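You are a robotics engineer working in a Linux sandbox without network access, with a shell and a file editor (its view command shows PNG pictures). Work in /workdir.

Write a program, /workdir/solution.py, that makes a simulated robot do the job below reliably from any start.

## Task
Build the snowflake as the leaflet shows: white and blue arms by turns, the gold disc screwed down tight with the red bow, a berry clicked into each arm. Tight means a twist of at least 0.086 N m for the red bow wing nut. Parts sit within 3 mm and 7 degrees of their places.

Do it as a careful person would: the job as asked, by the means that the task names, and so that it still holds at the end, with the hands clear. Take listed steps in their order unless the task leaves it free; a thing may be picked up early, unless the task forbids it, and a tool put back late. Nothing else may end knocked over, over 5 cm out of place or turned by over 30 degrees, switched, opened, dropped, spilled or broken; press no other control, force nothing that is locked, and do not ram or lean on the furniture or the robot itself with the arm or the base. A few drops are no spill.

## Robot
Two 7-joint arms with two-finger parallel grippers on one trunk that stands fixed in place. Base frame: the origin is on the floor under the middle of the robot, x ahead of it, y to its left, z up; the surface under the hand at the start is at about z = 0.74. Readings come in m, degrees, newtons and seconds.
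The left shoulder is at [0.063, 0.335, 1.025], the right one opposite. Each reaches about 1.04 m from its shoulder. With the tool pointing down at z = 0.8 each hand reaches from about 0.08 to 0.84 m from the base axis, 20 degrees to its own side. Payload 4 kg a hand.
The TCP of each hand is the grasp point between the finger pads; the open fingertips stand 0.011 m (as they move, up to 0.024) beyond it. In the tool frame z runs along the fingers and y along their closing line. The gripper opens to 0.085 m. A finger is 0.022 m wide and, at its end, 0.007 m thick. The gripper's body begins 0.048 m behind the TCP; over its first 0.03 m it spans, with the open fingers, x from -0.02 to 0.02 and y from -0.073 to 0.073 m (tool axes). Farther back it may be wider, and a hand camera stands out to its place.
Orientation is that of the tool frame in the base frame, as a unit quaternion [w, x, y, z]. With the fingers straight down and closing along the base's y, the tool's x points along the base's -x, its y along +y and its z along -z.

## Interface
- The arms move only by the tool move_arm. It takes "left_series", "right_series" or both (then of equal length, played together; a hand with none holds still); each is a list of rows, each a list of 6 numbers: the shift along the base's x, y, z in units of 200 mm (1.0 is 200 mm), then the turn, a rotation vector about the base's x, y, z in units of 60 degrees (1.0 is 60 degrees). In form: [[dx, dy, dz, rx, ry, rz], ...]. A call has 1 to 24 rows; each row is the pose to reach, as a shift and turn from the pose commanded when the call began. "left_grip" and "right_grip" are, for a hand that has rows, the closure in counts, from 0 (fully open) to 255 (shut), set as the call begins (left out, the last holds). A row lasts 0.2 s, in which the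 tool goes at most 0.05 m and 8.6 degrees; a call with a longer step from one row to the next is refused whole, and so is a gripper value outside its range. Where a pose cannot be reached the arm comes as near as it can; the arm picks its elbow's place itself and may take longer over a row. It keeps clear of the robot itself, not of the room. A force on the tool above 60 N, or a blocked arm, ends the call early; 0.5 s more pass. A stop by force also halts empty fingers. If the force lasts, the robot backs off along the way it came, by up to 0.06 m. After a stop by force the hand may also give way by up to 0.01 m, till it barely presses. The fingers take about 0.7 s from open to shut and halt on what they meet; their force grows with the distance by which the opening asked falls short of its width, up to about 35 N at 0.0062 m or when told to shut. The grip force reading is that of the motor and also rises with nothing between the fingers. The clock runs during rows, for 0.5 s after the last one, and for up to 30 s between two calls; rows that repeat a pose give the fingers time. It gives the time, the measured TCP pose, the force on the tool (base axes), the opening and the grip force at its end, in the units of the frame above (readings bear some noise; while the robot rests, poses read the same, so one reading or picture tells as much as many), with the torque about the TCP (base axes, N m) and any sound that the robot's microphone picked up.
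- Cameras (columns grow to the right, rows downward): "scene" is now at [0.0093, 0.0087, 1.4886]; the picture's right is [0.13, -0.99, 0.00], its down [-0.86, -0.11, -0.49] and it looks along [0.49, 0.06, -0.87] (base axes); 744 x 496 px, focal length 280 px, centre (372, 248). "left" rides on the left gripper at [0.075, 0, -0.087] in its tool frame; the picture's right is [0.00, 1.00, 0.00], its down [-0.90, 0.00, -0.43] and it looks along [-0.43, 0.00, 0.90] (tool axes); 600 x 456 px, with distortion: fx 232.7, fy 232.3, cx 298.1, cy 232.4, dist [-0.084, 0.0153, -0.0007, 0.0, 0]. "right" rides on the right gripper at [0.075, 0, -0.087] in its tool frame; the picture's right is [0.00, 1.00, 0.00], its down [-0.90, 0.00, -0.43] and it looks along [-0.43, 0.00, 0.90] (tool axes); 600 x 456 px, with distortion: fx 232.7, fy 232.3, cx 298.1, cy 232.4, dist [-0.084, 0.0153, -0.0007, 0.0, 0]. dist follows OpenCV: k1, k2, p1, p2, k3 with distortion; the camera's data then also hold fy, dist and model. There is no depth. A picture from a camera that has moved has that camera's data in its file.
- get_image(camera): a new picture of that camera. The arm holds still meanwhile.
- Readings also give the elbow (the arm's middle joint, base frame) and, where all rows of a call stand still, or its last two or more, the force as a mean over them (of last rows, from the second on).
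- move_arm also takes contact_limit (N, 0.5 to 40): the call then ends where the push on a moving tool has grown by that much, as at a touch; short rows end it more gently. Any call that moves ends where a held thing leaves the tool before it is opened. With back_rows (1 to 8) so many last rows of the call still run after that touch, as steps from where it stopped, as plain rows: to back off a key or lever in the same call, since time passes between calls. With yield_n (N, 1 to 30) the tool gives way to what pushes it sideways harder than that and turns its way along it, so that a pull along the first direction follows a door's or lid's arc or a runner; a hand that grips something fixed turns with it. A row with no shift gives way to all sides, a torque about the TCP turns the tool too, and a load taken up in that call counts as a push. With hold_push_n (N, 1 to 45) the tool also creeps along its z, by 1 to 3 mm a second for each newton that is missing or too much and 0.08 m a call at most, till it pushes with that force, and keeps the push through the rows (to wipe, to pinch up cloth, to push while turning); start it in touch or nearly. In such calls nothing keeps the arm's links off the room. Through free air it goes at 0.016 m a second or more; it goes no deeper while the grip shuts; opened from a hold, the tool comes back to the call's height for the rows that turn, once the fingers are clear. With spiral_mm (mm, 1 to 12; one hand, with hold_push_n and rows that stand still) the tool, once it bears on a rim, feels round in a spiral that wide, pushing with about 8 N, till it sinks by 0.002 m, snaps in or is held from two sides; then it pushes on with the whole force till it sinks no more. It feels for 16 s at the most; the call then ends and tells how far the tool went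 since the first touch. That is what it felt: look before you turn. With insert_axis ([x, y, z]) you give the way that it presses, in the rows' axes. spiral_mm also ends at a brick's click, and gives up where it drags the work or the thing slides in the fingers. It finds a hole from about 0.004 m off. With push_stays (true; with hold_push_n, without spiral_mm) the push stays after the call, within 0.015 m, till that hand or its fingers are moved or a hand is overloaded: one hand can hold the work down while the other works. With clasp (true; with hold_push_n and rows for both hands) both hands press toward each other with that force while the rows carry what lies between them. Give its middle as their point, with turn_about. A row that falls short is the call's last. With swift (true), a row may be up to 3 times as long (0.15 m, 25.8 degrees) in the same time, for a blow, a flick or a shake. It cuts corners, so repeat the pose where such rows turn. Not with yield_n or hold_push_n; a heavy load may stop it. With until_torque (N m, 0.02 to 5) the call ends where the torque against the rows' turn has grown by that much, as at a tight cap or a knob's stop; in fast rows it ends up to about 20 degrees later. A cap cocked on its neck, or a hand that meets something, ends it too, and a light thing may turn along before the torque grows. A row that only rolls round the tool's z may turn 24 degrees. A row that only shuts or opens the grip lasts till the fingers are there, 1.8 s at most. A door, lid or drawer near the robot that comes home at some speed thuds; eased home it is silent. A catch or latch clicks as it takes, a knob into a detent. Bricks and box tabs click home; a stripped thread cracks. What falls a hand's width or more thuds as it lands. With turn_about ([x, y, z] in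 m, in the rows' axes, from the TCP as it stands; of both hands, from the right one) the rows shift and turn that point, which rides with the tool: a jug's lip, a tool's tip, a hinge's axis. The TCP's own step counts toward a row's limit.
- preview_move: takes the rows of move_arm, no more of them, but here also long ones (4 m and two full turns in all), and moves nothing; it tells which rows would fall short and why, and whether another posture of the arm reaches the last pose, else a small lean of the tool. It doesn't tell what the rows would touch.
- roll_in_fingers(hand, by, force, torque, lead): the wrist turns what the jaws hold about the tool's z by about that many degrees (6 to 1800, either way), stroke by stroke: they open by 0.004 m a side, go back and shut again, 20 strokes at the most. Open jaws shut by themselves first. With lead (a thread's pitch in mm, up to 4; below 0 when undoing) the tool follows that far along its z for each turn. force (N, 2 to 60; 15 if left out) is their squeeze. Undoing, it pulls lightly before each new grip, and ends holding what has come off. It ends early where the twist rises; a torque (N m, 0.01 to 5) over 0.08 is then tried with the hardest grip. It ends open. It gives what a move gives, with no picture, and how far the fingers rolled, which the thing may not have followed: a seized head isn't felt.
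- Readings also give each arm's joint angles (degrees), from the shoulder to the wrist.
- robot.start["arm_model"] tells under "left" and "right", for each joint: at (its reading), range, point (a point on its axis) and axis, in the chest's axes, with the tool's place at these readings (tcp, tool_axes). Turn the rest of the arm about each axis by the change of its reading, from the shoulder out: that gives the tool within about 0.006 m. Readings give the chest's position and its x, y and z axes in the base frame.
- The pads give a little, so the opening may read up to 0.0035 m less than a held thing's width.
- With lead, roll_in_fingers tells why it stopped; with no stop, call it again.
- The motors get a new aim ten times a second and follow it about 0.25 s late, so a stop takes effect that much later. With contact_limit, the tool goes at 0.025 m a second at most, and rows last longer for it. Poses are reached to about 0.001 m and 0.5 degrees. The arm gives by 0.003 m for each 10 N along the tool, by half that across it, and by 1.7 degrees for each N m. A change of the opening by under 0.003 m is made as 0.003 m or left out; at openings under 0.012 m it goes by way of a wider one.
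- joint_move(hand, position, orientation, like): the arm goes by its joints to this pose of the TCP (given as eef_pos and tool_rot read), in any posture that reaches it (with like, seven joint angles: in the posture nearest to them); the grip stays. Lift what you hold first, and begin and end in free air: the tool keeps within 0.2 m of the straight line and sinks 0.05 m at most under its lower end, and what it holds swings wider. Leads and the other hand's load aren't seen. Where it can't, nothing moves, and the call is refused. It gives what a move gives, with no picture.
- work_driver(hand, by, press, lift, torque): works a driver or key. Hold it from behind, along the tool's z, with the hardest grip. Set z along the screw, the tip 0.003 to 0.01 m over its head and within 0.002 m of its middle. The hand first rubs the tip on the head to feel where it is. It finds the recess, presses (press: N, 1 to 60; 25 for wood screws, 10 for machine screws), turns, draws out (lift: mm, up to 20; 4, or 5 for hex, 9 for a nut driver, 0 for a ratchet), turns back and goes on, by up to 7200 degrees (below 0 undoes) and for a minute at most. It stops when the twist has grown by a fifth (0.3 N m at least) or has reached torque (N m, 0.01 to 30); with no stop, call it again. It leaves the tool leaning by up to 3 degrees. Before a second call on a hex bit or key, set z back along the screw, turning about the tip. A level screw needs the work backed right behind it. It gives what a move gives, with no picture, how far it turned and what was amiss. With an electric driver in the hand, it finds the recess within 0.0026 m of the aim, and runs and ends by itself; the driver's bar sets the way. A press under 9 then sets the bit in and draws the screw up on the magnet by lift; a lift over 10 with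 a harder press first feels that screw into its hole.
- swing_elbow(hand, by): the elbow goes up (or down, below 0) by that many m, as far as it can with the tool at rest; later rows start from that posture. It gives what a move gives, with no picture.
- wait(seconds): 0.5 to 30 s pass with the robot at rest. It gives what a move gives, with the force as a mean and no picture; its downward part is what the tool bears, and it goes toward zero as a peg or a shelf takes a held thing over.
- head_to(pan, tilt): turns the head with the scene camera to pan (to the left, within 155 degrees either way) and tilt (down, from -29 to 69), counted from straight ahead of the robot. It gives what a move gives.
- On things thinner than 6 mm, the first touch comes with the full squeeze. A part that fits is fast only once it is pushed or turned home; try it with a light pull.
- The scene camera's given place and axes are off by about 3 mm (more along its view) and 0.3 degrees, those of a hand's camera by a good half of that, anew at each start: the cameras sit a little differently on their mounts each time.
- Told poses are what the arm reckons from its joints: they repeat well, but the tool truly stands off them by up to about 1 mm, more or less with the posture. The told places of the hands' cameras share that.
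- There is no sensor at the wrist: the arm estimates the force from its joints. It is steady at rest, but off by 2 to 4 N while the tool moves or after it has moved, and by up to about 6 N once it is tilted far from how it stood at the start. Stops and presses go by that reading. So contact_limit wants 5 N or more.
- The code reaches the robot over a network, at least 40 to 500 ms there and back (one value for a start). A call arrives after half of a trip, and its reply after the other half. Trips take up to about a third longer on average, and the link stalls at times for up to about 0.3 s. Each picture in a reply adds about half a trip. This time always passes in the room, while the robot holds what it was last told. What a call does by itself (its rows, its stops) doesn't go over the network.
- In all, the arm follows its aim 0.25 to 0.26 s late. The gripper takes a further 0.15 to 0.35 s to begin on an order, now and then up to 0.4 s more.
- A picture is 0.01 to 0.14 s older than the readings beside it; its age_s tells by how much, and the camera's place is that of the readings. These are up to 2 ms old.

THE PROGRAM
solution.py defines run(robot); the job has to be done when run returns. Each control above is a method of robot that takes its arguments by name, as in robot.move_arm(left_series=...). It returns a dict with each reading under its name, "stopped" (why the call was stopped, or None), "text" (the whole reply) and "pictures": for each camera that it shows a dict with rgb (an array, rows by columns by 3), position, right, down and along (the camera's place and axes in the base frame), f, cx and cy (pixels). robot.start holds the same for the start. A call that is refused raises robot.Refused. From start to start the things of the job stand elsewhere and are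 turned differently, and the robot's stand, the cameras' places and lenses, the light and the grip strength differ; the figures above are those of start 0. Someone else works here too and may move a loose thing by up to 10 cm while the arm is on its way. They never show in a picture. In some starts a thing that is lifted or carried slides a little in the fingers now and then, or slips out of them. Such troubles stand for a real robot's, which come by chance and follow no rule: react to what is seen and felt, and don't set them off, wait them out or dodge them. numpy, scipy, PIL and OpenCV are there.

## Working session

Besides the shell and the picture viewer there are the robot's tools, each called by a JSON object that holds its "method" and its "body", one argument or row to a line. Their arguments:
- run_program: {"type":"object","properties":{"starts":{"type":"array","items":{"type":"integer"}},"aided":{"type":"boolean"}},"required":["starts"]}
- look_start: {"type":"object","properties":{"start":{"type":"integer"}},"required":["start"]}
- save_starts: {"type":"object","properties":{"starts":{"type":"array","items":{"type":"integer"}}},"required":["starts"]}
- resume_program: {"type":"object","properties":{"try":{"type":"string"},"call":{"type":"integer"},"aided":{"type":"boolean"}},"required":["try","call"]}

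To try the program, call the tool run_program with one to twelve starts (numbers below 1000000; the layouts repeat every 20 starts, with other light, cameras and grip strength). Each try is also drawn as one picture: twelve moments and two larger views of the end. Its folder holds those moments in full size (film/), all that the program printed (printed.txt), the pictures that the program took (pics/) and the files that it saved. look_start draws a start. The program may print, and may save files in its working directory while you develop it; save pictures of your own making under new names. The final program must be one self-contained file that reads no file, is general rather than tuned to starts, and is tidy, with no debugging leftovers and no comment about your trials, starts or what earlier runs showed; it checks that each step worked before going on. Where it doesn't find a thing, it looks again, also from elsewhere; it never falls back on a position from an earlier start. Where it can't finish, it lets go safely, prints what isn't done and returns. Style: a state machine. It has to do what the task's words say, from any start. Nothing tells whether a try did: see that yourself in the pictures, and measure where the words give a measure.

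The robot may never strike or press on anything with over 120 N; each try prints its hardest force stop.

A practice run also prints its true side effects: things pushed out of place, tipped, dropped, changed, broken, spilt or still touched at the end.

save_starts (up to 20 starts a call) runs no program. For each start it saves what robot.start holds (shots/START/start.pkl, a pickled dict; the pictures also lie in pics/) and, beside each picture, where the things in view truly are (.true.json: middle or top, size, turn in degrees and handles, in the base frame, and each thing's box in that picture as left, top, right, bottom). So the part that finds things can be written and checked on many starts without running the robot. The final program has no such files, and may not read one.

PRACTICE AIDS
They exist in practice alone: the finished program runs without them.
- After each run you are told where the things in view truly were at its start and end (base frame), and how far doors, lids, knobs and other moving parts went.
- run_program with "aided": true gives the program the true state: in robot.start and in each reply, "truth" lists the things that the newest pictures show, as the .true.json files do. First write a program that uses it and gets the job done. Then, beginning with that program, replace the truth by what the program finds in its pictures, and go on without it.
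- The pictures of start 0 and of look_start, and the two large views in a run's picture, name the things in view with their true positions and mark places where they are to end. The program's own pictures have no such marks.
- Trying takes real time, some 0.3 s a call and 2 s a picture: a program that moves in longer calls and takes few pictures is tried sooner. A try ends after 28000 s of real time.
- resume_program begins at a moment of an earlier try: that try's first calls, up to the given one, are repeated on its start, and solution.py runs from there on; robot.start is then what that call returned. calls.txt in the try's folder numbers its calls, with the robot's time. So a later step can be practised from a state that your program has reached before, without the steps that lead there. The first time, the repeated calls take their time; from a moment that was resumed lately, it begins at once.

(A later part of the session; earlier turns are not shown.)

```bash
cd /workdir && cat src/f_bench.py src/h_pilot.py
```

```text
# ---------------------------------------------------------------- what is on the table

COUNTS = {"white": 3, "blue": 3, "disc": 1, "bow": 1, "berry": 6}      # in the leaflet's order
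SLOTS = {"white": (0, 2, 4), "blue": (1, 3, 5)}
FASTENED = ("bow", "berry")
NAMES = {"white": "white arm", "blue": "blue arm", "disc": "gold disc", "bow": "red bow", "berry": "berry"}


def levelled(pose, kind, home):
    """A built-in part's pose without what is only the error of a fit: it lies flat, and mostly at its home's height."""
    return flat(*pose[:2, 3], (pose if kind in FASTENED else home)[2, 3], heading(pose[:3, 0]))


class Relief:
    """The heights of everything on the table, seen from above."""
    CELL = 1.5 * MM
    CORNER = np.array([0.0, -0.9])

    def __init__(self, ground=TABLE_Z):
        self.heights = np.full((800, 1200), ground, np.float32)

    def add(self, pieces, margin=0.0):
        for piece in pieces:
            widened = (piece[:, None, :2] + ring(margin, 0, 8)[:, :2]).reshape(-1, 2)
            hull = cv2.convexHull(np.round((widened - self.CORNER)[:, ::-1] / self.CELL).astype(np.int32))
            left, top, width, height = cv2.boundingRect(hull)
            part = self.heights[max(top, 0):max(top + height, 0), max(left, 0):max(left + width, 0)]
            if part.size:
                layer = cv2.fillConvexPoly(np.zeros_like(part), hull - [max(left, 0), max(top, 0)], piece[:, 2].max())
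                np.maximum(part, layer, out=part)
        return self

    def at(self, points):
        cells = np.round((points[..., :2] - self.CORNER) / self.CELL).astype(int)
        return self.heights[cells[..., 0].clip(0, 799), cells[..., 1].clip(0, 1199)]

    def room(self, points):
        """How high the lowest of these points stays over what lies under it."""
        return float((points[..., 2] - self.at(points)).min())


class Bench:
    """The board, the hub and the leaflet, the parts that are built in and those that lie loose."""
    LAYERS = {"hub": 0, "white": 1, "blue": 1, "disc": 2, "bow": 3, "berry": 3}

    def __init__(self, board, hub, leaflet):
        self.board, self.hub = board, hub
        self.leaflet = None if leaflet is None else inverse(board) @ leaflet
        self.built = {}
        self.loose = []

    def over_rack(self, point):
        x, y, _ = apply(inverse(self.board), point)
        return abs(x - np.mean(RACK_BOX[:2])) < 5 * MM and RACK_BOX[2] < y < RACK_BOX[3]

    def levels(self, point, radius):
        """The heights of the faces within a radius of a point on which a thing may lie."""
        def outside(limits):
            x, y, _ = apply(inverse(self.board), point)
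            return max(limits[0] - x, x - limits[1], limits[2] - y, y - limits[3])

        top, from_hub = self.board[2, 3], apart(point, self.hub[:3, 3])
        flake = ARM_SEAT + 48 * MM if self.built else 48 * MM
        faces = [(top - BOARD_THICK, outside(BOARD_BOX) > -radius),
                 (top, outside(BOARD_BOX) < radius and outside(RACK_BOX) > -radius),
                 (top + RACK_TOP, outside(RACK_BOX) < radius),
                 (top + ARM_THICK, from_hub < flake + radius),
                 (top + ARM_THICK + DISC_HEIGHT, ("disc", 0) in self.built and from_hub < BOSS_WIDTH / 2 + radius)]
        return [height for height, near in faces if near]

    def slot(self, number):
        return self.hub @ turn("z", 60 * number) @ shift(ARM_SEAT, 0, ARM_THICK - HUB_TOP)

    def berry_seats(self):
        return {("berry", number): apply(thing.pose, [ARM_HOLE, 0, BERRY_SEAT])
                for (part, number), thing in self.built.items() if part == "arm"}

    def homes(self, kind):
        """The free places of a kind of part in the snowflake, as poses by their keys."""
        if kind in SLOTS:
            homes = {("arm", number): self.slot(number) for number in SLOTS[kind]}
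        elif kind == "berry":
            homes = {("berry", number): shift(*apply(self.slot(number), [ARM_HOLE, 0, BERRY_SEAT]))
                     for number in range(6)}
            homes.update({key: shift(*seat) for key, seat in self.berry_seats().items()})
        else:
            homes = {(kind, 0): self.hub @ shift(z=ARM_THICK - HUB_TOP + DISC_HEIGHT * (kind == "bow"))}
        return {key: pose for key, pose in homes.items() if key not in self.built}

    def adopt(self, thing):
        """Counts a thing as built in if it stands in a free place whose turn has come. Returns whether it does."""
        for key, home in self.homes(thing.kind).items():
            off = inverse(home) @ thing.pose
            standing = apart(off[:3, 3], [0, 0]) < 3.5 * MM and tilt_of(off) < (3 if thing.kind in SLOTS else 12)
            low = -4 * MM < off[2, 3] < (9 * MM if thing.kind in FASTENED else 2 * MM)
            due = not any(self.wanted(kind) for kind in takewhile(lambda kind: kind != thing.kind, COUNTS))
            if standing and low and due and (thing.kind not in SLOTS or abs(heading(off[:3, 0])) < 6):
                self.built[key] = Thing(thing.kind, levelled(thing.pose, thing.kind, home))
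                return True
        return False

    def leaflet_pieces(self):
        """The leaflet; if it was not found, all the room behind the board counts as taken."""
        if self.leaflet is None:
            return [apply(self.board, box(0.21, 0.5, -0.4, 0.4, -BOARD_THICK, LEAFLET_SIZE[2]))]
        return [apply(self.board @ self.leaflet, piece) for piece in LEAFLET.pieces]

    def relief(self, margin, without=None):
        """The heights with every thing widened by a margin, and the leaflet by more."""
        relief = Relief().add(self.leaflet_pieces(), margin + 15 * MM)
        relief.add([apply(self.board, piece) for piece in BOARD.pieces], margin)
        relief.add([apply(self.hub, piece) for piece in HUB.pieces], margin)
        for thing in self.loose + list(self.built.values()):
            if thing is not without:
                relief.add(thing.pieces, margin)
        return relief

    def observe(self, view, held=None):
        """Brings the loose things up to date with a picture. Returns those that it shows."""
        leaflet = surface([np.vstack(self.leaflet_pieces())], 15 * MM)
        leaflet = leaflet[unit(leaflet - view.eye) @ view.axes[:, 2] > 0.4]
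        hidden = view.fingers | view.cover([leaflet] + (held.pieces if held else []), 3)
        found = [new for new in Finder(view, self, hidden).all()
                 if not any(new.same_as(old) for old in self.built.values()) and not self.adopt(new)]
        for old in list(self.loose):
            twin = next((new for new in found if new.same_as(old)), None)
            if twin is None and self.plain_to_see(old, view, hidden):
                self.loose.remove(old)
            elif twin is not None:
                if twin.distance < 1.25 * old.distance or twin.distance < NEAR:
                    old.pose, old.distance = twin.pose, twin.distance
                found[found.index(twin)] = old
        self.loose = found + [old for old in self.loose if old not in found]
        for kind in COUNTS:
            for stale in self.of_kind(kind)[self.wanted(kind) - bool(held and held.kind == kind):]:
                self.loose.remove(stale)
        return [thing for thing in found if thing in self.loose]

    def plain_to_see(self, thing, view, hidden):
        sight = unit(thing.position - view.eye)
        near_enough = np.linalg.norm(thing.position - view.eye) < max(NEAR, 1.1 * thing.distance)
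        in_sight = view.shows(view.project(np.vstack(thing.pieces)), hidden, 12).all()
        return near_enough and sight[2] < -0.7 and in_sight

    def of_kind(self, kind):
        return [thing for thing in self.loose if thing.kind == kind]

    def wanted(self, kind):
        """How many parts of a kind have still to be built in."""
        return COUNTS[kind] - sum(thing.kind == kind for thing in self.built.values())

    def missing(self):
        """The kinds of which a part is neither built in nor known to lie somewhere."""
        return [kind for kind in COUNTS if len(self.of_kind(kind)) < self.wanted(kind)]

    def measure(self, view, kind, pose, slack, held=None):
        """Fits a part of the snowflake, leaving out what lies over it."""
        above = [thing for thing in self.built.values() if self.LAYERS[thing.kind] > self.LAYERS[kind]]
        hidden = view.fingers | view.cover([piece for thing in above + [held] if thing for piece in thing.pieces])
        shape = SHAPES.get(kind) or (HUB.rim() if len(self.built) > 3 else HUB)
        return fit([view], AnyColour(shape) if kind == "disc" else shape, pose, slack, hidden=[hidden])

    def update_hub(self, view, held=None):
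        """The hub has some play on the board."""
        hub = self.measure(view, "hub", self.hub, (1.5, 1.5, 0.1, 0.1, 0.1, 2), held)
        if hub.good(0.6, 0.2):
            self.hub = flat(*hub.pose[:2, 3], self.hub[2, 3], heading(hub.pose[:3, 0]))


# ---------------------------------------------------------------- moving through the air

class Pilot:
    """Takes one hand at a time from place to place, over all that is on the table."""
    MARGIN = 8 * MM
    FLOOR = TABLE_Z + 45 * MM       # higher than any loose part, known or not

    def __init__(self, hands):
        self.hands, self.bench = hands, None

    def go(self, hand, goal, gap=None):
        for other in self.hands:
            if other is not hand:
                self.park(other)
        if not self.fly(hand, goal, gap):
            self.park(hand)
            hand.repose(hand.parking)
            if not self.fly(hand, goal, gap):
                raise Setback(f"the {hand.name} hand has no way to go")

    def park(self, hand):
        if close_to(hand.aim, hand.parking, 0.01, 2) or self.fly(hand, hand.parking, None if hand.load else 0.085):
            return
        hand.follow(line(hand.aim, placed(hand.aim, [min(hand.aim[0, 3], 0.4), hand.aim[1, 3], 0.98])))
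        hand.repose(hand.parking)

    def fly(self, hand, goal, gap):
        """Takes the best route that the arm can follow. Returns whether there was one."""
        routes = self.routes(hand, goal, gap)
        for sag in (45, 10):
            hand.raise_elbow(sag)
            for rows in routes:
                if hand.can_follow(rows):
                    hand.travel(rows, gap)
                    return True
        return False

    def routes(self, hand, goal, gap):
        """Rows that lead up, across at the lowest safe height, and down; the best routes first."""
        cloud = hand_cloud(hand.gap, hand.gap if gap is None else gap)
        if hand.load:
            cloud = np.vstack([cloud, apply(hand.load.pose, CLOUDS[hand.load.thing.kind])])
        relief = self.bench.relief(self.MARGIN) if self.bench else Relief(hand.parking[2, 3] - 40 * MM)
        np.maximum(relief.heights, self.FLOOR, out=relief.heights)
        routes = []
        for retreat, extra_yaw in product((0.0, 0.08), (0, -360, 360)):
            def across(start, end, step):
                near, far = shift(-retreat) @ start, shift(-retreat) @ end
                return line(start, near, step) + line(near, far, step, extra_yaw) + line(far, end, step)

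            strain = hand.path_strain(across(hand.aim, goal, 0.08))
            if np.isfinite(strain):
                level = self.MARGIN + max(pose[2, 3] - relief.room(apply(pose, cloud))
                                          for pose in across(hand.aim, goal, 0.02))
                start, end = (shift(z=max(0.0, level - pose[2, 3])) @ pose for pose in (hand.aim, goal))
                rows = line(hand.aim, start, 0.03) + across(start, end, 0.04) + line(end, goal, 0.025)
                routes.append((strain + 0.02 * len(rows) + 10 * level + 5 * retreat, rows))
        return [rows for _, rows in sorted(routes, key=lambda route: route[0])]
```

```bash
cd /workdir && cat src/j_job.py
```

```text
# ---------------------------------------------------------------- the job

State = Enum("State", "LOCATE CALIBRATE SEARCH CHOOSE APPROACH PICK PLACE FASTEN INSPECT RECOVER FINISH DONE")


class Job:
    """The state machine. Each state is the method of its name, which returns the next state."""
    MOST_SETBACKS = 40
    MOST_STEPS = 600

    def __init__(self, robot):
        self.robot = robot
        readings = dict(robot.start)
        self.hands = [Hand(robot, name, readings) for name in ("left", "right")]
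        self.pilot = Pilot(self.hands)
        self.bench = self.skills = None
        self.hand = self.hands[0]       # the one at work
        self.plan = NO_PLAN
        self.looks = 0                  # close looks at the thing that is to be picked
        self.lost_at = None
        self.given_up = []              # the kinds that a whole search did not turn up
        self.astray = []                # the built-in parts that the last look did not show in their places
        self.calibrated = self.inspected = False

    def run(self):
        state, setbacks = State.LOCATE, 0
        for step in range(self.MOST_STEPS + 5):
            try:
                state = getattr(self, state.name.lower())()
            except (Setback, self.robot.Refused) as setback:
                print(f"{state.name.lower()}: {setback}")
                setbacks += 1
                state = State.DONE if state is State.FINISH else State.RECOVER
            if state is State.DONE:
                break
            if setbacks >= self.MOST_SETBACKS or step >= self.MOST_STEPS:
                state = State.FINISH
        self.report()

    def locate(self):
        """Parks the hands and finds the board and the leaflet with the head's camera."""
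        for hand in sorted(self.hands, key=lambda hand: -hand.pose[1, 3] * hand.side):
            self.pilot.park(hand)
        found = leaflet = None
        for pan, tilt in ((0, 52), (0, 42), (0, 62), (-20, 52), (20, 52)):
            self.hand.call("head_to", pan=pan, tilt=tilt)
            view = View(self.robot.get_image(camera="scene")["pictures"]["scene"])
            found = find_board(view) or found
            leaflet = find_leaflet(view, found[0]) if found else None
            if leaflet is not None:
                break
        if found is None:
            print("The work board with the hub is not to be seen.")
            return State.FINISH
        self.bench = self.pilot.bench = Bench(*found, leaflet)
        self.skills = Skills(self.bench, self.pilot)
        return State.CALIBRATE

    def calibrate(self):
        """Each hand looks at the hub from three sides. That tells where the hub and the camera truly are."""
        bench, hubs = self.bench, []
        for self.hand in self.hands:
            hand, rows, sights, yaws = self.hand, [], [], []
            for yaw in (-80, 0, 80, 40, -40):
                over = bench.hub[:3, 3] + UP * 64 * MM
                self.pilot.go(hand, placed(pointing_down(hand.easy_yaw(over) + yaw), over), 0.085)
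                view = hand.look()
                starts = [bench.hub @ shift(x * MM, y * MM) for x, y in product(range(-10, 11, 5), repeat=2)]
                hub = best_fit([view], HUB, starts, (4, 4, 3, 0.5, 0.5, 3))
                if hub.good(0.6, 0.5):
                    rows.append(np.c_[np.eye(3)[:, :2], view.tool[:3, :3]])
                    sights.append(hub.pose[:3, 3] - UP * bench.hub[2, 3])
                    yaws.append(heading(hub.pose[:3, 0]))
                if len(rows) == 3:
                    break
            if len(rows) < 2:
                raise Setback(f"the {hand.name} hand's camera does not find the hub")
            solution = np.linalg.lstsq(np.vstack(rows), np.concatenate(sights), rcond=None)[0]
            hand.mount_error += solution[2:]
            bench.hub = flat(*solution[:2], bench.hub[2, 3], np.mean(yaws))
            hubs.append(solution[:2])
            self.survey(hand)
        bench.board = placed(bench.hub, [*np.mean(hubs, 0), bench.board[2, 3]])
        self.calibrated = True
        return State.CHOOSE

    def survey(self, hand):
        """Looks over the hand's half of the table from high up."""
        self.bench.board = placed(self.bench.hub, self.bench.hub[:3, 3] - UP * HUB_TOP)
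        for x, y in ((-0.09, 0.12), (0.0, 0.33)):
            self.look_from(hand, placed(pointing_down(180, 10), apply(self.bench.board, [x, y * hand.side, 0.27])))

    def look_from(self, hand, pose):
        self.hand = hand
        self.pilot.go(hand, pose, 0.085)
        view = hand.look()
        self.bench.observe(view)
        return view

    def look_at(self, point, height, yaws=(0, -70, 70, -130, 130)):
        """Looks at a place from above, with whichever hand and from whichever side is the easiest."""
        relief, views = self.bench.relief(Pilot.MARGIN), []
        for hand, (rank, yaw), back in product(self.hands, enumerate(yaws), (0.0, 0.05, 0.1)):
            pose = placed(pointing_down(hand.easy_yaw(point) + yaw), [point[0] - back, point[1], TABLE_Z + height])
            if relief.room(apply(pose, hand_cloud(0.085))) > Pilot.MARGIN:
                views.append((hand.strain(pose) + rank + 20 * back + 2 * apart(point, hand.aim[:3, 3]), hand, pose))
        cost, hand, pose = min(views, key=lambda view: view[0], default=(np.inf, None, None))
        return self.look_from(hand, pose) if np.isfinite(cost) else None

    def search(self):
        """Looks for missing parts: where one was lost, then all over the table, then from lower down."""
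        bench = self.bench
        looks = [] if self.lost_at is None else [partial(self.look_at, self.lost_at, 0.15)]
        looks += [partial(self.survey, hand) for hand in sorted(self.hands, key=lambda hand: hand is not self.hand)]
        for yaws in ((0, -70, 70), (-90, 90)):
            looks += [partial(self.look_at, apply(bench.board, [x, y, 0]), 0.16, yaws)
                      for y in (-0.54, -0.36, -0.18, 0, 0.18, 0.36, 0.54) for x in (-0.06, 0.14)]
        for look in looks:
            look()
            if set(bench.missing()) <= set(self.given_up):
                break
        self.lost_at, self.given_up = None, bench.missing()
        return State.CHOOSE

    def next_kind(self):
        """The kind of part that comes next in the leaflet."""
        return next((kind for kind in COUNTS if self.bench.wanted(kind)), None)

    def to_fasten(self):
        """The key of a bow or berry that is in its place but not yet fast."""
        return next((key for key, thing in self.bench.built.items()
                     if thing.kind in FASTENED and not thing.fast and thing.troubles < 5), None)

    def choose(self):
        bench, kind = self.bench, self.next_kind()
        if not set(bench.missing()) <= set(self.given_up):
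            return State.SEARCH
        if self.to_fasten():
            return State.FASTEN
        if kind is None or not bench.of_kind(kind):
            return State.FINISH if self.inspected else State.INSPECT
        self.plan, self.looks = next_move(bench, self.hands, kind, bench.of_kind(kind)), 0
        if self.plan.thing:
            return State.APPROACH
        thing = min(bench.of_kind(kind), key=lambda thing: thing.troubles)
        self.look_at(thing.position, 0.085, np.roll((0, -70, 70, -130, 130), -thing.troubles))
        thing.troubles += 1
        if thing.troubles > 2:
            raise Setback(f"there is no way to take the {NAMES[kind]}")
        return State.CHOOSE

    def approach(self):
        """Hovers over the thing, looks at it closely and plans anew, till the plan stays as it is."""
        old, self.hand, kind = self.plan, self.plan.hand, self.next_kind()
        self.pilot.go(old.hand, shift(z=HOVER) @ old.grasp.tool, old.grasp.opening)
        if old.thing not in self.bench.observe(old.hand.look()):
            self.lost_at = old.thing.position
            if old.thing in self.bench.loose:
                self.bench.loose.remove(old.thing)
            return State.CHOOSE
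        things = [old.thing] if old.thing.kind == kind else self.bench.of_kind(kind)
        self.plan, self.looks = next_move(self.bench, self.hands, kind, things), self.looks + 1
        if self.plan.thing is None or self.looks > 6:
            raise Setback(f"there is no way to take the {NAMES[old.thing.kind]}")
        same = self.plan.hand is old.hand and close_to(self.plan.grasp.tool, old.grasp.tool, 15 * MM, 26)
        return State.PICK if self.plan.thing is old.thing and (same or self.looks >= 3) else State.APPROACH

    def pick(self):
        self.hand, self.lost_at = self.plan.hand, self.plan.thing.position
        self.skills.pick(self.plan)
        return State.PLACE

    def place(self):
        plan = self.plan
        self.lost_at, self.inspected = plan.place[:3, 3], False
        if plan.key is None:
            self.skills.lay(self.hand, plan.place)
        else:
            getattr(self.skills, f"build_{plan.key[0]}")(self.hand, plan.key, plan.place)
        self.plan = NO_PLAN
        return State.CHOOSE

    def fasten(self):
        key = self.to_fasten()
        thing = self.bench.built[key]
        thing.troubles += 1

        def effort(hand):
            over = placed(pointing_down(hand.easy_yaw(thing.position)), thing.position + UP * 30 * MM)
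            return hand.strain(over) + 3 * apart(hand.aim[:3, 3], thing.position)

        self.hand, self.inspected = min(self.hands, key=effort), False
        getattr(self.skills, f"fasten_{thing.kind}")(self.hand, key)
        return State.CHOOSE

    def inspect(self):
        """Looks at the snowflake once more, from several sides. A berry that is gone is looked for again."""
        bench = self.bench
        self.inspected, self.astray = True, list(bench.built)
        for yaws in ((0, -70, 70), (-110, -70), (110, 70)):
            view = self.astray and self.look_at(bench.hub[:3, 3], 0.13, yaws)
            for key in list(self.astray) if view else ():
                pose, seat = self.skills.sight(view, bench.built[key].kind, key)
                if pose is not None and close_to(pose, seat, 3 * MM, 7 if key[0] == "arm" else 360):
                    self.astray.remove(key)
        for key in [key for key in self.astray if key[0] == "berry"]:
            self.astray.remove(key)
            del bench.built[key]
        return State.CHOOSE

    def recover(self):
        """Gets the hand clear. A part that it still holds is tried again, or else laid down."""
        hand, plan = self.hand, self.plan
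        hand.aim = hand.pose
        if hand.load is None and hand.aim[2, 3] < Pilot.FLOOR + 30 * MM:
            hand.grip(plan.grasp.opening if plan.grasp else 53 * MM)
        hand.rise(max(0.0, Pilot.FLOOR + HOVER - hand.aim[2, 3]))
        if not self.calibrated:
            return State.CALIBRATE if self.bench else State.LOCATE
        if plan.thing:
            plan.thing.troubles += 1
        view, held = hand.look(), None
        try:
            held = hand.load and held_thing(hand, view)
        except Setback:
            self.lost_at, hand.load = hand.pose[:3, 3], None
        self.bench.observe(view, held)
        if held is None:
            self.plan = NO_PLAN
            return State.CHOOSE
        thing = hand.load.thing
        thing.pose = held.pose
        hand.load.misses += 1
        pick = Plan(0.0, thing, hand, replace(hand.load.grasp, tool=view.tool))
        planner = Planner(self.bench, [hand], thing)
        building = planner.building([pick]) if plan.key and hand.load.misses % 3 else NO_PLAN
        self.plan = building if building.thing else planner.laying([pick])
        if self.plan.thing is None:
            self.plan = plan
        return State.PLACE

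    def finish(self):
        """Lets go of what is held, low over the table, and parks the hands."""
        for hand in self.hands:
            if hand.load:
                hand.sink(hand.pose[2, 3] - TABLE_Z, 6)
                self.skills.release(hand)
        for hand in sorted(self.hands, key=lambda hand: hand is not self.hand):
            self.pilot.park(hand)
        return State.DONE

    def report(self):
        built = self.bench.built if self.bench else {}
        kinds = [thing.kind for thing in built.values()]
        undone = [f"{count - kinds.count(kind)} x {NAMES[kind]} not built in"
                  for kind, count in COUNTS.items() if kinds.count(kind) < count]
        undone += [f"a {NAMES[thing.kind]} is not fast" for thing in built.values()
                   if thing.kind in FASTENED and not thing.fast]
        undone += [f"a {NAMES[built[key].kind]} is out of place" for key in self.astray if key in built]
        print("Not done: " + "; ".join(undone) + "." if undone else "The snowflake is built.")


def run(robot):
    Job(robot).run()
```

```bash
cd /workdir && cat src/g_plan.py
```

```text
# ---------------------------------------------------------------- choosing hand, grasp and place

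@dataclass
class Grasp:
    tool: np.ndarray
    opening: float
    squeezes: tuple         # the openings to ask for, one after the other
    widths: tuple           # the least and the most that the opening reads with the thing held
    cost: float = 0.0
    builds: bool = False    # the thing can be built in with this grasp
    true: bool = True       # the thing keeps its attitude as the fingers close


def holding(point, orientation, in_tool):
    """The pose of that orientation which has a point at the place in_tool, given in mm."""
    return placed(orientation, point - orientation[:3, :3] @ in_tool * MM)


def arm_grasps(pose):
    """Lightly across the ends of the long branches; else across the tail or the short branches."""
    for yaw, cost in ((0, 0.0), (180, 1.0)):
        for lean, high in ((0, 6), (0, 9), (0, 12), (0, 15), (-14, 8), (14, 8)):
            tool = holding(apply(pose, [0, 0, (high - 20) * MM]), pose @ pointing_down(yaw, lean), [0, 0, 20])
            for opening in (57, 53):
                extra = abs(lean) / 10 + (high - 6) / 4 + (57 - opening) / 4
                yield Grasp(tool, opening * MM, (48 * MM, 45 * MM), (38 * MM, 49 * MM), cost + extra, True)
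    for yaw, (x, width), high in product((0, 180), ((-24, 16), (31, 37)), (10, 16)):
        tool = pose @ shift(x * MM, 0, high * MM) @ pointing_down(yaw)
        yield Grasp(tool, (width + 9) * MM, ((width - 4) * MM,), ((width - 9) * MM, (width + 2) * MM), 3 + high / 10)


def disc_grasps(pose):
    for yaw in range(0, 360, 20):
        for lean in (0, -12, 12):
            tool = holding(apply(pose, [0, 0, (9 + abs(lean) / 10) * MM]), pose @ pointing_down(yaw, lean), [0, 0, 20])
            yield Grasp(tool, 42 * MM, (26 * MM,), (27 * MM, 33 * MM), abs(lean) / 8, True)


def bow_grasps(pose):
    """By the wings' ends, from above or from a side to turn it over; else across the knot."""
    middle = apply(pose, [0, 0, BOW_HEIGHT / 2])
    by_wings = dict(opening=53 * MM, squeezes=(39 * MM,), widths=(40.3 * MM, 44.5 * MM))
    level = turn("z", heading(pose[:3, 0]))
    level = turn_onto(level[:3, 0], pose[:3, 0]) @ level
    if tilt_of(pose) < 40:
        for yaw in (90, -90):
            for depth in (19.3, 21.3):
                tool = holding(middle, pose @ pointing_down(yaw), [0, 0, depth])
                yield Grasp(tool, cost=(depth - 19.3) / 2, builds=True, **by_wings)
    for yaw, lean in product((90, -90), (-25, 0, 25, 40, 50)):
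        yield Grasp(holding(middle, level @ pointing_down(yaw, lean), [-0.11 * lean, 0, 19.3]), cost=1.0, **by_wings)
    for yaw, lean, offset in product((0, 180), (0, -15, 15), (0, -6, 6)):
        tool = holding(middle, (pose if tilt_of(pose) < 40 else level) @ pointing_down(yaw, lean), [offset, 0, 20.5])
        yield Grasp(tool, 23 * MM, (10 * MM,), (11.3 * MM, 17 * MM), 2 + abs(lean) / 10 + abs(offset) / 8)


def berry_grasps(pose):
    """By the ball: along the stem if it stands or lies dipped; else from above, to lay it down anew."""
    ball = pose[:3, 3]
    by_ball = dict(opening=24 * MM, squeezes=(12 * MM,), widths=(13.8 * MM, 18 * MM))
    if tilt_of(pose) < 30:
        for yaw in range(0, 360, 20):
            for lean in (0, -18, 18):
                tool = holding(ball, pointing_down(yaw, lean), [-0.3 * lean, 0, 19.5 + abs(lean) / 25])
                yield Grasp(tool, cost=abs(lean) / 15, builds=True, **by_ball)
        return
    azimuth = heading(-pose[:3, 2])
    if tilt_of(pose) < 90 - RESTING_DIP / 2:
        yield Grasp(holding(ball, pointing_down(azimuth + 180, 55), [-5.8, 0, 20.2]), builds=True, **by_ball)
    for yaw, way in ((azimuth + 180, 1), (azimuth, -1)):
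        for offset in (3, 0, -4, -7):
            for lean in (0, -15, 15):
                tool = holding(ball, pointing_down(yaw, lean), [way * offset, 0, 20])
                yield Grasp(tool, cost=(1 - way) / 4 + (3 - offset) / 8 + abs(lean) / 10, **by_ball)
    for yaw in range(0, 360, 15):
        orientation = pointing_down(yaw)
        across = np.vstack([apply(pose, piece) - ball for piece in BERRY.pieces]) @ orientation[:3, 1] / MM
        for offset, lean in ((0, 0), (-4, 0), (4, 0), (-7, 0), (7, 0), (3, -20), (-3, 20)):
            tool = holding(ball, orientation @ turn("y", lean), [offset, -(across.max() + across.min()) / 2, 19])
            cost = 3 + abs(offset) / 5 + abs(lean) / 20
            yield Grasp(tool, (np.ptp(across) + 8) * MM, (12 * MM,), (13.5 * MM, 29 * MM), cost, true=False)


GRASPS = {"white": arm_grasps, "blue": arm_grasps, "disc": disc_grasps, "bow": bow_grasps, "berry": berry_grasps}


def places_of(bench, kind):
    """The poses in which a kind of part may be built in, each with its key. Only an arm's turn matters."""
    yaws = [0] if kind in SLOTS else range(0, 360, 20)
    return [(home @ turn("z", yaw), key) for key, home in bench.homes(kind).items() for yaw in yaws]


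def lies_in(thing, bench, key):
    """Whether a loose thing lies where a part, or the fingers that bring it, have to go."""
    points = np.vstack(thing.pieces)
    if key[0] == "arm":
        x, y, _ = apply(inverse(bench.slot(key[1])), points).T
        return bool(np.any((x > -50 * MM) & (x < 56 * MM) & (abs(y) < np.where(x < 20 * MM, 46 * MM, 27 * MM))))
    middle = apply(bench.slot(key[1]), [ARM_HOLE, 0, 0]) if key[0] == "berry" else bench.hub[:3, 3]
    near = np.hypot(*(points - middle)[:, :2].T) < (25 if key[0] == "berry" else 42) * MM
    return bool(np.any(near & (points[:, 2] > bench.hub[2, 3] + 3 * MM)))


def attitudes(thing, true):
    """How a thing may be laid down, if its grasp holds it true: (pose at release, pose at rest, cost)."""
    if thing.kind in SLOTS:
        return [(shift(z=ARM_THICK),) * 2 + (0.0,)]
    if thing.kind == "disc":
        return [(np.eye(4),) * 2 + (0.0,)]
    if thing.kind == "bow":
        def rolled(angle):
            height = BOW_HEIGHT / 2 * (1 + 0.4 * abs(np.sin(np.radians(angle * 2))))
            return shift(z=height) @ turn("x", angle) @ shift(z=-BOW_HEIGHT / 2)

        return [(rolled(rest + short), rolled(rest), abs(short) / 10)
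                for rest in (0, 90, -90) for short in (0, 15, -15)]
    ball = [0, 0, BALL_RADIUS + 0.5 * MM]
    dip = min(90 - tilt_of(thing.pose), RESTING_DIP)
    options = [(lying(ball, 0, dip), lying(ball, 0, 0), 0.0)]
    return options + [(lying(ball, 0, RESTING_DIP + 2), lying(ball, 0, RESTING_DIP), 0.0)] * true


@dataclass
class Plan:
    cost: float
    thing: Thing = None
    hand: Hand = None
    grasp: Grasp = None
    place: np.ndarray = None        # the thing's pose at release
    key: tuple = None               # its place in the snowflake; None if it is only laid down


NO_PLAN = Plan(np.inf)


def cheapest(plans):
    return min(plans, key=lambda plan: plan.cost, default=NO_PLAN)


class Planner:
    """Weighs the ways to move one thing, by the arms' postures and the room that the hands have."""
    CLEAR = 0.5 * MM
    DROPS = {"white": 1 * MM, "blue": 1 * MM, "disc": 1 * MM, "bow": 6 * MM, "berry": 4.5 * MM}
    SPOTS_X = np.arange(-0.09, 0.125, 0.035)        # where a thing may be laid down, seen from the hub
    SPOTS_Y = (0.165, 0.2, 0.235, 0.27, 0.305, 0.44, 0.48)

    def __init__(self, bench, hands, thing):
        self.bench, self.hands, self.thing = bench, hands, thing
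        self.reliefs = [bench.relief(margin * MM, thing) for margin in (1.5, 3.0, 5.5)]
        self.unrest = thing.troubles + max(0, thing.layings - 2)
        self.chance = np.random.default_rng(self.unrest)
        self.home_strains = {}

    def whim(self):
        """A cost by chance, so that what has not worked is tried in another way."""
        return self.unrest * self.chance.random()

    def crowding(self, tool, grasp, drop=0.0):
        """The cost of the room that the hand lacks, and by how much it has to stay higher."""
        cloud = apply(tool, hand_cloud(grasp.opening, np.mean(grasp.widths)))
        rooms = np.array([relief.room(cloud) for relief in self.reliefs])
        higher = max(0.0, self.CLEAR - rooms[0])
        if higher > drop:
            return np.inf, 0.0
        return 1.2 * np.sum(rooms + higher < self.CLEAR / 2) + higher / (2 * MM), higher

    def picks(self, builds):
        """The possible picks as plans without a place, the cheapest first."""
        plans = []
        for grasp in GRASPS[self.thing.kind](self.thing.pose):
            if grasp.builds or not builds:
                cost = grasp.cost + self.crowding(grasp.tool, grasp)[0] + 2 * self.whim()
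                for hand in self.hands if np.isfinite(cost) else ():
                    way = 3 * np.linalg.norm((grasp.tool - hand.aim)[:3, 3])
                    swing = np.linalg.norm(turn_between(grasp.tool, hand.aim)) / 300
                    plans.append(Plan(cost + way + swing + hand.strain(grasp.tool), self.thing, hand, grasp))
        return sorted((plan for plan in plans if np.isfinite(plan.cost)), key=lambda plan: plan.cost)

    def placing(self, pick, options):
        """Completes a pick with the best of the options, each a (cost, pose, key)."""
        from_thing = inverse(self.thing.pose) @ pick.grasp.tool
        best = NO_PLAN
        for cost, pose, key in options:
            if pick.cost + cost >= best.cost:
                continue
            cost += pick.cost + pick.hand.strain(pose @ from_thing)
            if cost < best.cost:
                crowding, higher = self.crowding(pose @ from_thing, pick.grasp, self.DROPS[self.thing.kind])
                place = pose if key else shift(z=higher) @ pose
                best = cheapest([best, Plan(cost + crowding, self.thing, pick.hand, pick.grasp, place, key)])
        return best

    def building(self, picks=None):
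        """The best way to build the thing in at once."""
        bench, kind = self.bench, self.thing.kind
        taken = {key for key in bench.homes(kind) for thing in bench.loose
                 if thing is not self.thing and lies_in(thing, bench, key)}
        options = [(0.0, pose, key) for pose, key in places_of(bench, kind) if key not in taken]
        best = NO_PLAN
        for pick in picks or self.picks(builds=True):
            if pick.cost < best.cost:
                best = cheapest([best, self.placing(pick, options)])
        return best

    def laying(self, picks=None):
        """The best way to lay the thing down in the clear, so that it can be built in from there."""
        best, options = NO_PLAN, {}
        for pick in picks or self.picks(builds=False):
            true = pick.grasp.true
            if true not in options:
                options[true] = self.clear_places(true)
            if options[true] and pick.cost + options[true][0][0] < best.cost:
                best = cheapest([best, self.placing(pick, options[true])])
        return best

    def clear_places(self, true):
        """The options for laying the thing down, the cheapest first."""
        bench, kind = self.bench, self.thing.kind
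        wide = bench.relief(22 * MM, self.thing)
        options = []
        for x, y, side in product(self.SPOTS_X, self.SPOTS_Y, (1, -1)):
            spot = apply(bench.board, [x, y * side, 0])
            spot[2] = bench.levels(spot, 0.0)[0]
            for yaw, (release, rest, cost) in product(range(0, 360, 30), attitudes(self.thing, true)):
                there = Thing(kind, flat(*spot, yaw) @ rest)
                points = apply(there.pose, CLOUDS[kind])
                from_hub = np.hypot(*(points - bench.hub[:3, 3]).T[:2]).min()
                if np.all(abs(wide.at(points) - spot[2]) < MM) and from_hub > 0.135:
                    cost += 3 * apart(spot, self.thing.position) + (y > 0.4) + self.onward(there) + self.whim()
                    options.append((cost, flat(*spot, yaw) @ release, None))
        return sorted(options, key=lambda option: option[0])

    def onward(self, thing):
        """Roughly what it would cost to build a thing in from where it lies."""
        best = 12 + 20 * apart(thing.position, self.bench.hub[:3, 3])
        grasps = (grasp for grasp in GRASPS[thing.kind](thing.pose) if grasp.cost <= 1)
        for index, grasp in enumerate(takewhile(lambda grasp: grasp.builds, grasps)):
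            for hand in self.hands:
                if (hand, index) not in self.home_strains:
                    from_thing = inverse(thing.pose) @ grasp.tool
                    self.home_strains[hand, index] = min(
                        hand.strain(pose @ from_thing) for pose, _ in places_of(self.bench, thing.kind))
                cost = grasp.cost + self.home_strains[hand, index]
                if cost < best:
                    cost += hand.strain(grasp.tool)
                    best = min(best, cost + self.crowding(grasp.tool, grasp)[0]) if cost < best else best
        return best


def next_move(bench, hands, kind, things):
    """What to do next to get one of these things of a kind built in."""
    planners = [Planner(bench, hands, thing) for thing in things]
    best = cheapest(planner.building() for planner in planners)
    patience = 3 * best.thing.layings if best.thing else 0
    if best.cost < 7 + patience:
        return best
    in_the_way = min(([thing for thing in bench.loose if lies_in(thing, bench, key) and [thing] != things]
                      for key in bench.homes(kind)), key=len)
    if in_the_way:
        planners = [Planner(bench, hands, thing) for thing in in_the_way]
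    for planner in sorted(planners, key=lambda planner: cheapest(planner.picks(builds=False)).cost):
        plan = planner.laying()
        if np.isfinite(plan.cost):
            return plan if plan.cost + 2 + patience < best.cost else best
    return best
```

```bash
cd /workdir && cat src/b_view.py src/d_find.py
```

```text
# ---------------------------------------------------------------- pictures

class View:
    """A picture with its camera. A hand's camera has its mount in the tool frame and the opening."""

    def __init__(self, picture, mount=None, gap=0.085):
        self.rgb = picture["rgb"].astype(np.float32)
        self.eye = np.array(picture["position"], float)
        axes = np.array([picture["right"], picture["down"], picture["along"]], float).T
        self.axes = Rotation.from_matrix(axes).as_matrix()
        self.pose = shift(*self.eye)
        self.pose[:3, :3] = self.axes
        self.focal = np.array([picture["f"], picture.get("fy", picture["f"])])
        self.centre = np.array([picture["cx"], picture["cy"]])
        self.dist = np.array(picture.get("dist", np.zeros(5)), float)
        self.channels = {}
        self.fingers = np.zeros(self.rgb.shape[:2], np.uint8)
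        if mount is not None:
            self.tool = self.pose @ inverse(mount)
            self.fingers = self.cover([apply(self.tool, piece) for piece in finger_pieces(gap)])

    def within(self, frame):
        """The same picture, with its camera given in another frame."""
        view = copy(self)
        view.pose = inverse(frame) @ self.pose
        view.eye, view.axes = view.pose[:3, 3], view.pose[:3, :3]
        return view

    def project(self, points):
        q = (np.asarray(points) - self.eye) @ self.axes
        depth = np.maximum(q[..., 2], 1e-3)
        x, y = q[..., 0] / depth, q[..., 1] / depth
        r = np.minimum(x * x + y * y, 6.0)
        k1, k2, p1, p2, k3 = self.dist
        g = 1 + r * (k1 + r * (k2 + r * k3))
        u = x * g + 2 * p1 * x * y + p2 * (r + 2 * x * x)
        v = y * g + p1 * (r + 2 * y * y) + 2 * p2 * x * y
        return np.stack([u, v], -1) * self.focal + self.centre

    def ray(self, pixel):
        seen = (np.asarray(pixel, float) - self.centre) / self.focal
        xy = seen.copy()
        for _ in range(12):
            point = self.eye + self.axes @ np.r_[xy, 1.0]
            xy += seen - (self.project(point) - self.centre) / self.focal
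        return unit(self.axes @ np.r_[xy, 1.0])

    def on_level(self, pixel, z):
        ray = self.ray(pixel)
        return self.eye + ray * (z - self.eye[2]) / min(ray[2], -0.05)

    def cover(self, pieces, grow=2):
        """The mask of the pixels that these convex pieces cover."""
        mask = np.zeros(self.rgb.shape[:2], np.uint8)
        for piece in pieces:
            piece = piece[unit(piece - self.eye) @ self.axes[:, 2] > 0.15]
            if len(piece):
                cv2.fillConvexPoly(mask, cv2.convexHull(np.round(self.project(piece)).astype(np.int32)), 1)
        return cv2.dilate(mask, np.ones((2 * grow + 1, 2 * grow + 1), np.uint8))

    def shows(self, pixels, hidden=None, border=4):
        """Which of these pixels lie in the picture and outside the mask hidden."""
        height, width = self.fingers.shape
        u, v = np.round(np.clip(pixels, -9, 9999)).astype(int).T
        inside = (u >= border) & (u < width - border) & (v >= border) & (v < height - border)
        mask = self.fingers if hidden is None else hidden
        return (inside & (mask[v.clip(0, height - 1), u.clip(0, width - 1)] == 0)).T

    def channel(self, mix):
        """The picture as one slightly smoothed channel, mixed from red, green and blue."""
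        if mix not in self.channels:
            self.channels[mix] = cv2.GaussianBlur(self.rgb @ np.float32(mix), (0, 0), 0.6)
        return self.channels[mix]


def sample(image, pixels):
    return map_coordinates(image, [pixels[..., 1], pixels[..., 0]], order=1, mode="nearest")


# ---------------------------------------------------------------- the hand's shape

def fingertip(gap):
    """How far the fingertips stand beyond the TCP at this opening."""
    return np.interp(gap, np.array([0, 18, 28, 38, 52, 69, 85]) * MM,
                     np.array([24.1, 24.0, 23.6, 22.8, 20.6, 16.6, 11.0]) * MM)


def finger_pieces(gap):
    """The fingers and the palm as convex pieces in the tool frame; the two pads come first."""
    y, tip = gap / 2 / MM, fingertip(gap) / MM
    knuckle = np.interp(gap, [0, 0.018, 0.052, 0.085], [62, 66, 71, 74])
    side = [box(-11, 11, y, y + 7.5, tip - 38, tip),
            box(-11, 11, y + 7, y + 13, tip - 40, tip - 6),
            np.vstack([box(-14, 14, y + 1, y + 28, tip - 52, tip - 41),
                       box(-14, 14, knuckle - 14, knuckle, -85, -65)]),
            np.vstack([box(-19.5, 19.5, y, y + 13, tip - 50, tip - 38),
                       box(-19.5, 19.5, 7, 20, -80, -68)])]
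    pieces = [piece * [1, sign, 1] for piece in side for sign in (1, -1)]
    return [piece * MM for piece in pieces + [box(-18, 18, -32, 32, -100, -47)]]


WRIST_PIECES = [piece * MM for piece in (
    np.vstack([ring(39, -100), ring(39, -160)]),
    np.vstack([ring(42, -160), ring(48, -330)]),
    box(35, 102, -20, 20, -128, -82),
    box(-58, -30, -21, 21, -121, -82),
    box(35, 90, -47, 47, -174, -132))]
WRIST_CLOUD = surface(WRIST_PIECES, 16 * MM)


@lru_cache(maxsize=None)
def finger_cloud(millimetres):
    pieces = finger_pieces(millimetres * MM)
    return np.vstack([surface(pieces[:4], 3.5 * MM), surface(pieces[4:], 10 * MM)])


def hand_cloud(*gaps):
    """Points all over the hand, with the fingers at each of these openings."""
    return np.vstack([WRIST_CLOUD] + [finger_cloud(round(gap / MM)) for gap in gaps])


# ---------------------------------------------------------------- finding things

NEAR = 0.24         # a picture from nearer than this shows a part well enough to grip it


def contrast(view, edges, poses, pixels=1.2):
    """For each pose, how clearly the picture falls across these edges, from -1 to 1."""
    poses = np.asarray(poses)
    width = pixels * np.linalg.norm(poses[0, :3, 3] - view.eye) / view.focal[0]
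    inner, outer = (sample(view.channel(edges.mix), view.project(
        (edges.points + side * width * edges.outward) @ poses[:, :3, :3].transpose(0, 2, 1)
        + poses[:, None, :3, 3])) for side in (-1, 1))
    return np.mean((inner - outer) / (abs(inner - outer) + 15), axis=1)


class TopView:
    """What a picture shows of one level, as if seen from straight above."""
    CELL = 2.8 * MM

    def __init__(self, view, level, limits, hidden):
        self.view = view
        x, y = np.meshgrid(np.arange(*limits[:2], self.CELL), np.arange(*limits[2:], self.CELL), indexing="ij")
        points = np.stack([x, y, np.full_like(x, level)], -1)
        pixels = view.project(points)
        shown = view.shows(pixels, hidden) & (unit(points - view.eye)[..., 2] < -0.5)
        left, top, width, height = cv2.boundingRect(shown.astype(np.uint8))
        part = np.s_[top:top + max(height, 8), left:left + max(width, 8)]
        self.points, self.pixels, self.shown = points[part], pixels[part].astype(np.float32), shown[part]

    def covers(self, point):
        return bool(np.any(np.linalg.norm(self.points[self.shown] - point, axis=1) < 5 * MM))

    def spot(self, edges, yaws, least, spacing, most):
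        """Where an outline shows best: up to most poses, at least spacing apart, the clearest first."""
        image = cv2.remap(self.view.channel(edges.mix), self.pixels, None, cv2.INTER_LINEAR)
        slope = np.stack(np.gradient(cv2.GaussianBlur(image, (0, 0), 0.8)))
        slope *= self.shown / (np.hypot(*slope) + 4)
        half = int(np.linalg.norm(edges.points[:, :2], axis=1).max() / self.CELL) + 2
        scores = []
        for yaw in yaws:
            cells = np.round(apply(turn("z", yaw), edges.points)[:, :2] / self.CELL).astype(int) + half
            stencil = np.zeros((2 * half + 1, 2 * half + 1, 2), np.float32)
            np.add.at(stencil, tuple(cells.T), -apply(turn("z", yaw), edges.outward)[:, :2] / len(cells))
            scores.append(sum(cv2.filter2D(slope[k], -1, stencil[..., k], borderType=cv2.BORDER_CONSTANT)
                              for k in (0, 1)))
        score, yaw = np.max(scores, 0), np.array(yaws)[np.argmax(scores, 0)]
        found = []
        while score.max() > least and len(found) < most:
            cell = np.unravel_index(score.argmax(), score.shape)
            found.append(flat(*self.points[cell], yaw[cell]))
            cv2.circle(score, (int(cell[1]), int(cell[0])), int(spacing / self.CELL), 0, -1)
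        return found


def find_board(view):
    """The poses of the board and the hub in a wide picture; None if they are not there."""
    level = TABLE_Z + BOARD_THICK
    top = TopView(view, level + HUB_TOP, (0.15, 0.9, -0.5, 0.5), None)
    for guess in top.spot(HUB.fixed_edges[0], range(-28, 32, 4), 0.25, 0.05, 4):
        hub = fit([view], HUB, guess, (8, 8, 0.1, 0.1, 0.1, 5), reaches=(2.5, 1.5))
        starts = [flat(*hub.pose[:2, 3], level, heading(hub.pose[:3, 0]) + yaw) for yaw in (-5, -2.5, 0, 2.5, 5)]
        board = best_fit([view], BOARD, starts, (5, 5, 0.1, 0.1, 0.1, 3))
        if board.good(0.45, 0.4):
            return board.pose, placed(board.pose, hub.pose[:3, 3])
    return None


def find_leaflet(view, board):
    """The leaflet's pose behind the board; None if it is not there."""
    poses = [board @ flat(x, y, -BOARD_THICK, yaw) for x in np.arange(0.22, 0.45, 0.012)
             for y in np.arange(-0.3, 0.3, 0.012) for yaw in range(-30, 31, 3)]
    scores = contrast(view, LEAFLET.fixed_edges[0], poses, 2.5)
    slack = (15, 15, 8, 0.3, 0.3, 4)
    rough = best_fit([view], LEAFLET, [poses[i] for i in np.argsort(-scores)[:10]], slack).pose
    near = [rough @ shift(x * MM, y * MM) for x in range(-9, 10, 3) for y in range(-9, 10, 3)]
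    leaflet = best_fit([view], LEAFLET, near, slack, reaches=(2, 1.5))
    upright = flat(*leaflet.pose[:2, 3], TABLE_Z, heading(leaflet.pose[:3, 0]))
    return upright if leaflet.good(0.55, 0.5) else None


def colour_at(view, points):
    pixels = view.project(points)
    return np.array([np.median(sample(view.rgb[..., k], pixels)) for k in range(3)])


def lying(position, azimuth, dip=0.0):
    """The pose of a berry whose stem points to that azimuth and dips by that angle."""
    return flat(*position, azimuth + 180) @ turn("y", 90 - dip)


def standing_berry(view, seat, hidden):
    """Fits a berry that stands in a hole, at its seat or above it. Only its ball counts for the match."""
    fits = [fit([view], BERRY, shift(*seat + UP * z * MM), (0.5, 0.5, 3, 0.01, 0.01, 0.01), (3, 2, 1.5), [hidden])
            for z in (0, 3, 6)]
    return max((replace(berry, match=berry.matches[0]) for berry in fits), key=lambda berry: berry.match)


def tilt_of(pose):
    return angle_between(pose[:3, 2], UP)


@dataclass(eq=False)
class Thing:
    kind: str
    pose: np.ndarray
    distance: float = 0.0       # from the camera that measured it
    troubles: int = 0
    layings: int = 0
    fast: bool = False          # of a built-in bow or berry: it is screwed tight or clicked home

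    @property
    def position(self):
        return self.pose[:3, 3]

    @property
    def pieces(self):
        return [apply(self.pose, piece) for piece in SHAPES[self.kind].pieces]

    def same_as(self, other):
        near = 11 * MM if self.kind == "berry" else 22 * MM
        return self.kind == other.kind and apart(self.position, other.position) < near


class Finder:
    """Finds the loose parts in one picture."""

    def __init__(self, view, bench, hidden):
        self.view, self.bench, self.hidden = view, bench, hidden
        x, y = bench.board[:2, 3]
        self.top = TopView(view, bench.board[2, 3] + 12 * MM, (x - 0.24, x + 0.42, y - 0.68, y + 0.68), hidden)

    def all(self):
        things = []
        for kind, pose in self.arms() + self.discs() + self.red_things():
            thing = Thing(kind, pose, np.linalg.norm(pose[:3, 3] - self.view.eye))
            if not any(thing.same_as(other) for other in things):
                things.append(thing)
        return things

    def resting(self, shape, guesses, height, radius, yaw_slack=8.0):
        """Fits a shape whose origin is height over what it lies on, trying the levels round about."""
        pixel = self.view.project(guesses[0][:3, 3])
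        levels = self.bench.levels(guesses[0][:3, 3], radius)
        slack = (5, 5, 4, 10, 10, yaw_slack) if len(levels) > 1 else (5, 5, 0.4, 0.7, 0.7, yaw_slack)
        starts = [placed(guess, self.view.on_level(pixel, level + height)) for level in levels for guess in guesses]
        return best_fit([self.view], shape, starts, slack, hidden=[self.hidden], reaches=(6, 4, 3, 2, 1.5))

    def arms(self):
        found = []
        for kind, shape in ARMS.items():
            for guess in self.top.spot(shape.fixed_edges[0], range(0, 360, 8), 0.33, 30 * MM, 8):
                red, _, blue = colour_at(self.view, apply(guess, np.outer([-30, -20, -10, 0, 20, 30], [MM, 0, 0])))
                if (blue - red > 0.2 * (blue + red)) == (kind == "blue"):
                    arm = self.resting(shape, [guess], ARM_THICK, 50 * MM)
                    if arm.good(0.55, 0.6):
                        found.append((arm.match, kind, arm.pose))
        return [(kind, pose) for match, kind, pose in found if not any(
            better > match and apart(pose[:3, 3], other[:3, 3]) < 22 * MM for better, _, other in found)]

    def discs(self):
        guesses = self.top.spot(circle_edges(DISC_RADIUS, 0, GOLD, 60), [0], 0.4, 50 * MM, 2)
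        fits = [self.resting(DISC, [guess], 0.0, 45 * MM, 0.01) for guess in guesses]
        return [("disc", disc.pose) for disc in fits if disc.good(0.5, 0.5)][:1]

    def red_things(self):
        red, glare = self.view.channel(RED), self.view.channel(PINK)
        mask = (red > 22) & ((red > 0.4 * self.view.channel(WHITE)) | (glare > 12)) & (self.hidden == 0)
        count, labels = cv2.connectedComponents(mask.astype(np.uint8))
        found = []
        for label in range(1, count):
            pixels = np.argwhere(labels == label)[:, ::-1]
            middle = self.view.on_level(pixels.mean(0), self.top.points[0, 0, 2])
            sight = middle - self.view.eye
            radius = BALL_RADIUS * self.view.focal[0] / (sight @ self.view.axes[:, 2])
            balls = len(pixels) / (np.pi * radius ** 2) * (unit(sight) @ self.view.axes[:, 2])
            if not 0.35 < balls < 7 or not self.top.covers(middle):
                continue
            if balls > 1.6:
                bow = self.bow(pixels, middle)
                if bow.good(0.55, 0.6):
                    found.append(("bow", bow.pose))
                    pixels = pixels[self.view.shows(pixels, self.view.cover(Thing("bow", bow.pose).pieces))]
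            found += [("berry", berry.pose) for berry in map(self.berry, self.ball_centres(pixels, radius))
                      if berry.matches[0] > 0.5 and berry.seen > 0.5]
        return found

    def ball_centres(self, pixels, radius):
        """The middles of the round patches of that radius that make up a blob."""
        mask = np.zeros(self.hidden.shape, np.uint8)
        mask[pixels[:, 1], pixels[:, 0]] = 1
        depth = cv2.GaussianBlur(cv2.distanceTransform(mask, cv2.DIST_L2, 5), (0, 0), radius / 5)
        centres = []
        while depth.max() > 0.45 * radius:
            centres.append(cv2.minMaxLoc(depth)[3])
            cv2.circle(depth, centres[-1], int(1.6 * radius), 0, -1)
        return centres

    def bow(self, pixels, middle):
        """The bow on its foot, on a side or on its head."""
        spread = np.cov(np.array([self.view.on_level(p, middle[2])[:2] for p in pixels[::len(pixels) // 60 + 1]]).T)
        yaw = heading(np.linalg.eigh(spread)[1][:, 1])
        fits = []
        for roll, handicap in ((0, 0.0), (90, 0.03), (-90, 0.03), (180, 0.06)):
            pose = flat(*middle, yaw) @ turn("x", roll) @ shift(z=-BOW_HEIGHT / 2)
            bow = self.resting(BOW, [pose], pose[2, 3] - middle[2] + BOW_HEIGHT / 2, 25 * MM)
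            fits.append((bow.match - handicap, bow))
        return max(fits, key=lambda option: option[0])[1]

    def berry(self, pixel):
        """A berry that stands in the rack or in an arm, or lies on one of the levels round about."""
        view, fits = self.view, []
        options = dict(reaches=(3, 2, 1.5), hidden=[self.hidden])
        standing = view.on_level(pixel, self.bench.board[2, 3] + RACK_TOP + BERRY_SEAT)
        if self.bench.over_rack(standing):
            berry = fit([view], BERRY, shift(*standing), (3, 3, 0.3, 0.01, 0.01, 0.01), **options)
            fits.append((berry.matches[0] + 0.7, berry))
        for seat in self.bench.berry_seats().values():
            if apart(view.on_level(pixel, seat[2] + 2 * MM), seat) < 7 * MM:
                berry = standing_berry(view, seat, self.hidden)
                fits.append((berry.match + 0.7, berry))
        for level in self.bench.levels(standing, 20 * MM):
            ball = view.on_level(pixel, level + BALL_RADIUS)
            if level not in self.bench.levels(ball, 3 * MM):
                continue
            for dip, handicap in ((0, 0.0), (RESTING_DIP, 0.0), (-35, 0.25)):
                poses = [lying(ball, azimuth, dip) for azimuth in range(0, 360, 8)]
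                scores = contrast(view, BERRY.flanks, poses)
                berry = fit([view], BERRY, poses[scores.argmax()], (3, 3, 0.4, 2, 2, 10), **options)
                fits.append((sum(berry.matches) + 0.2 * scores.max() - handicap, berry))
        return max(fits, key=lambda option: option[0], default=(0, Fit(np.eye(4), 0, 0, [0, 0])))[1]
```

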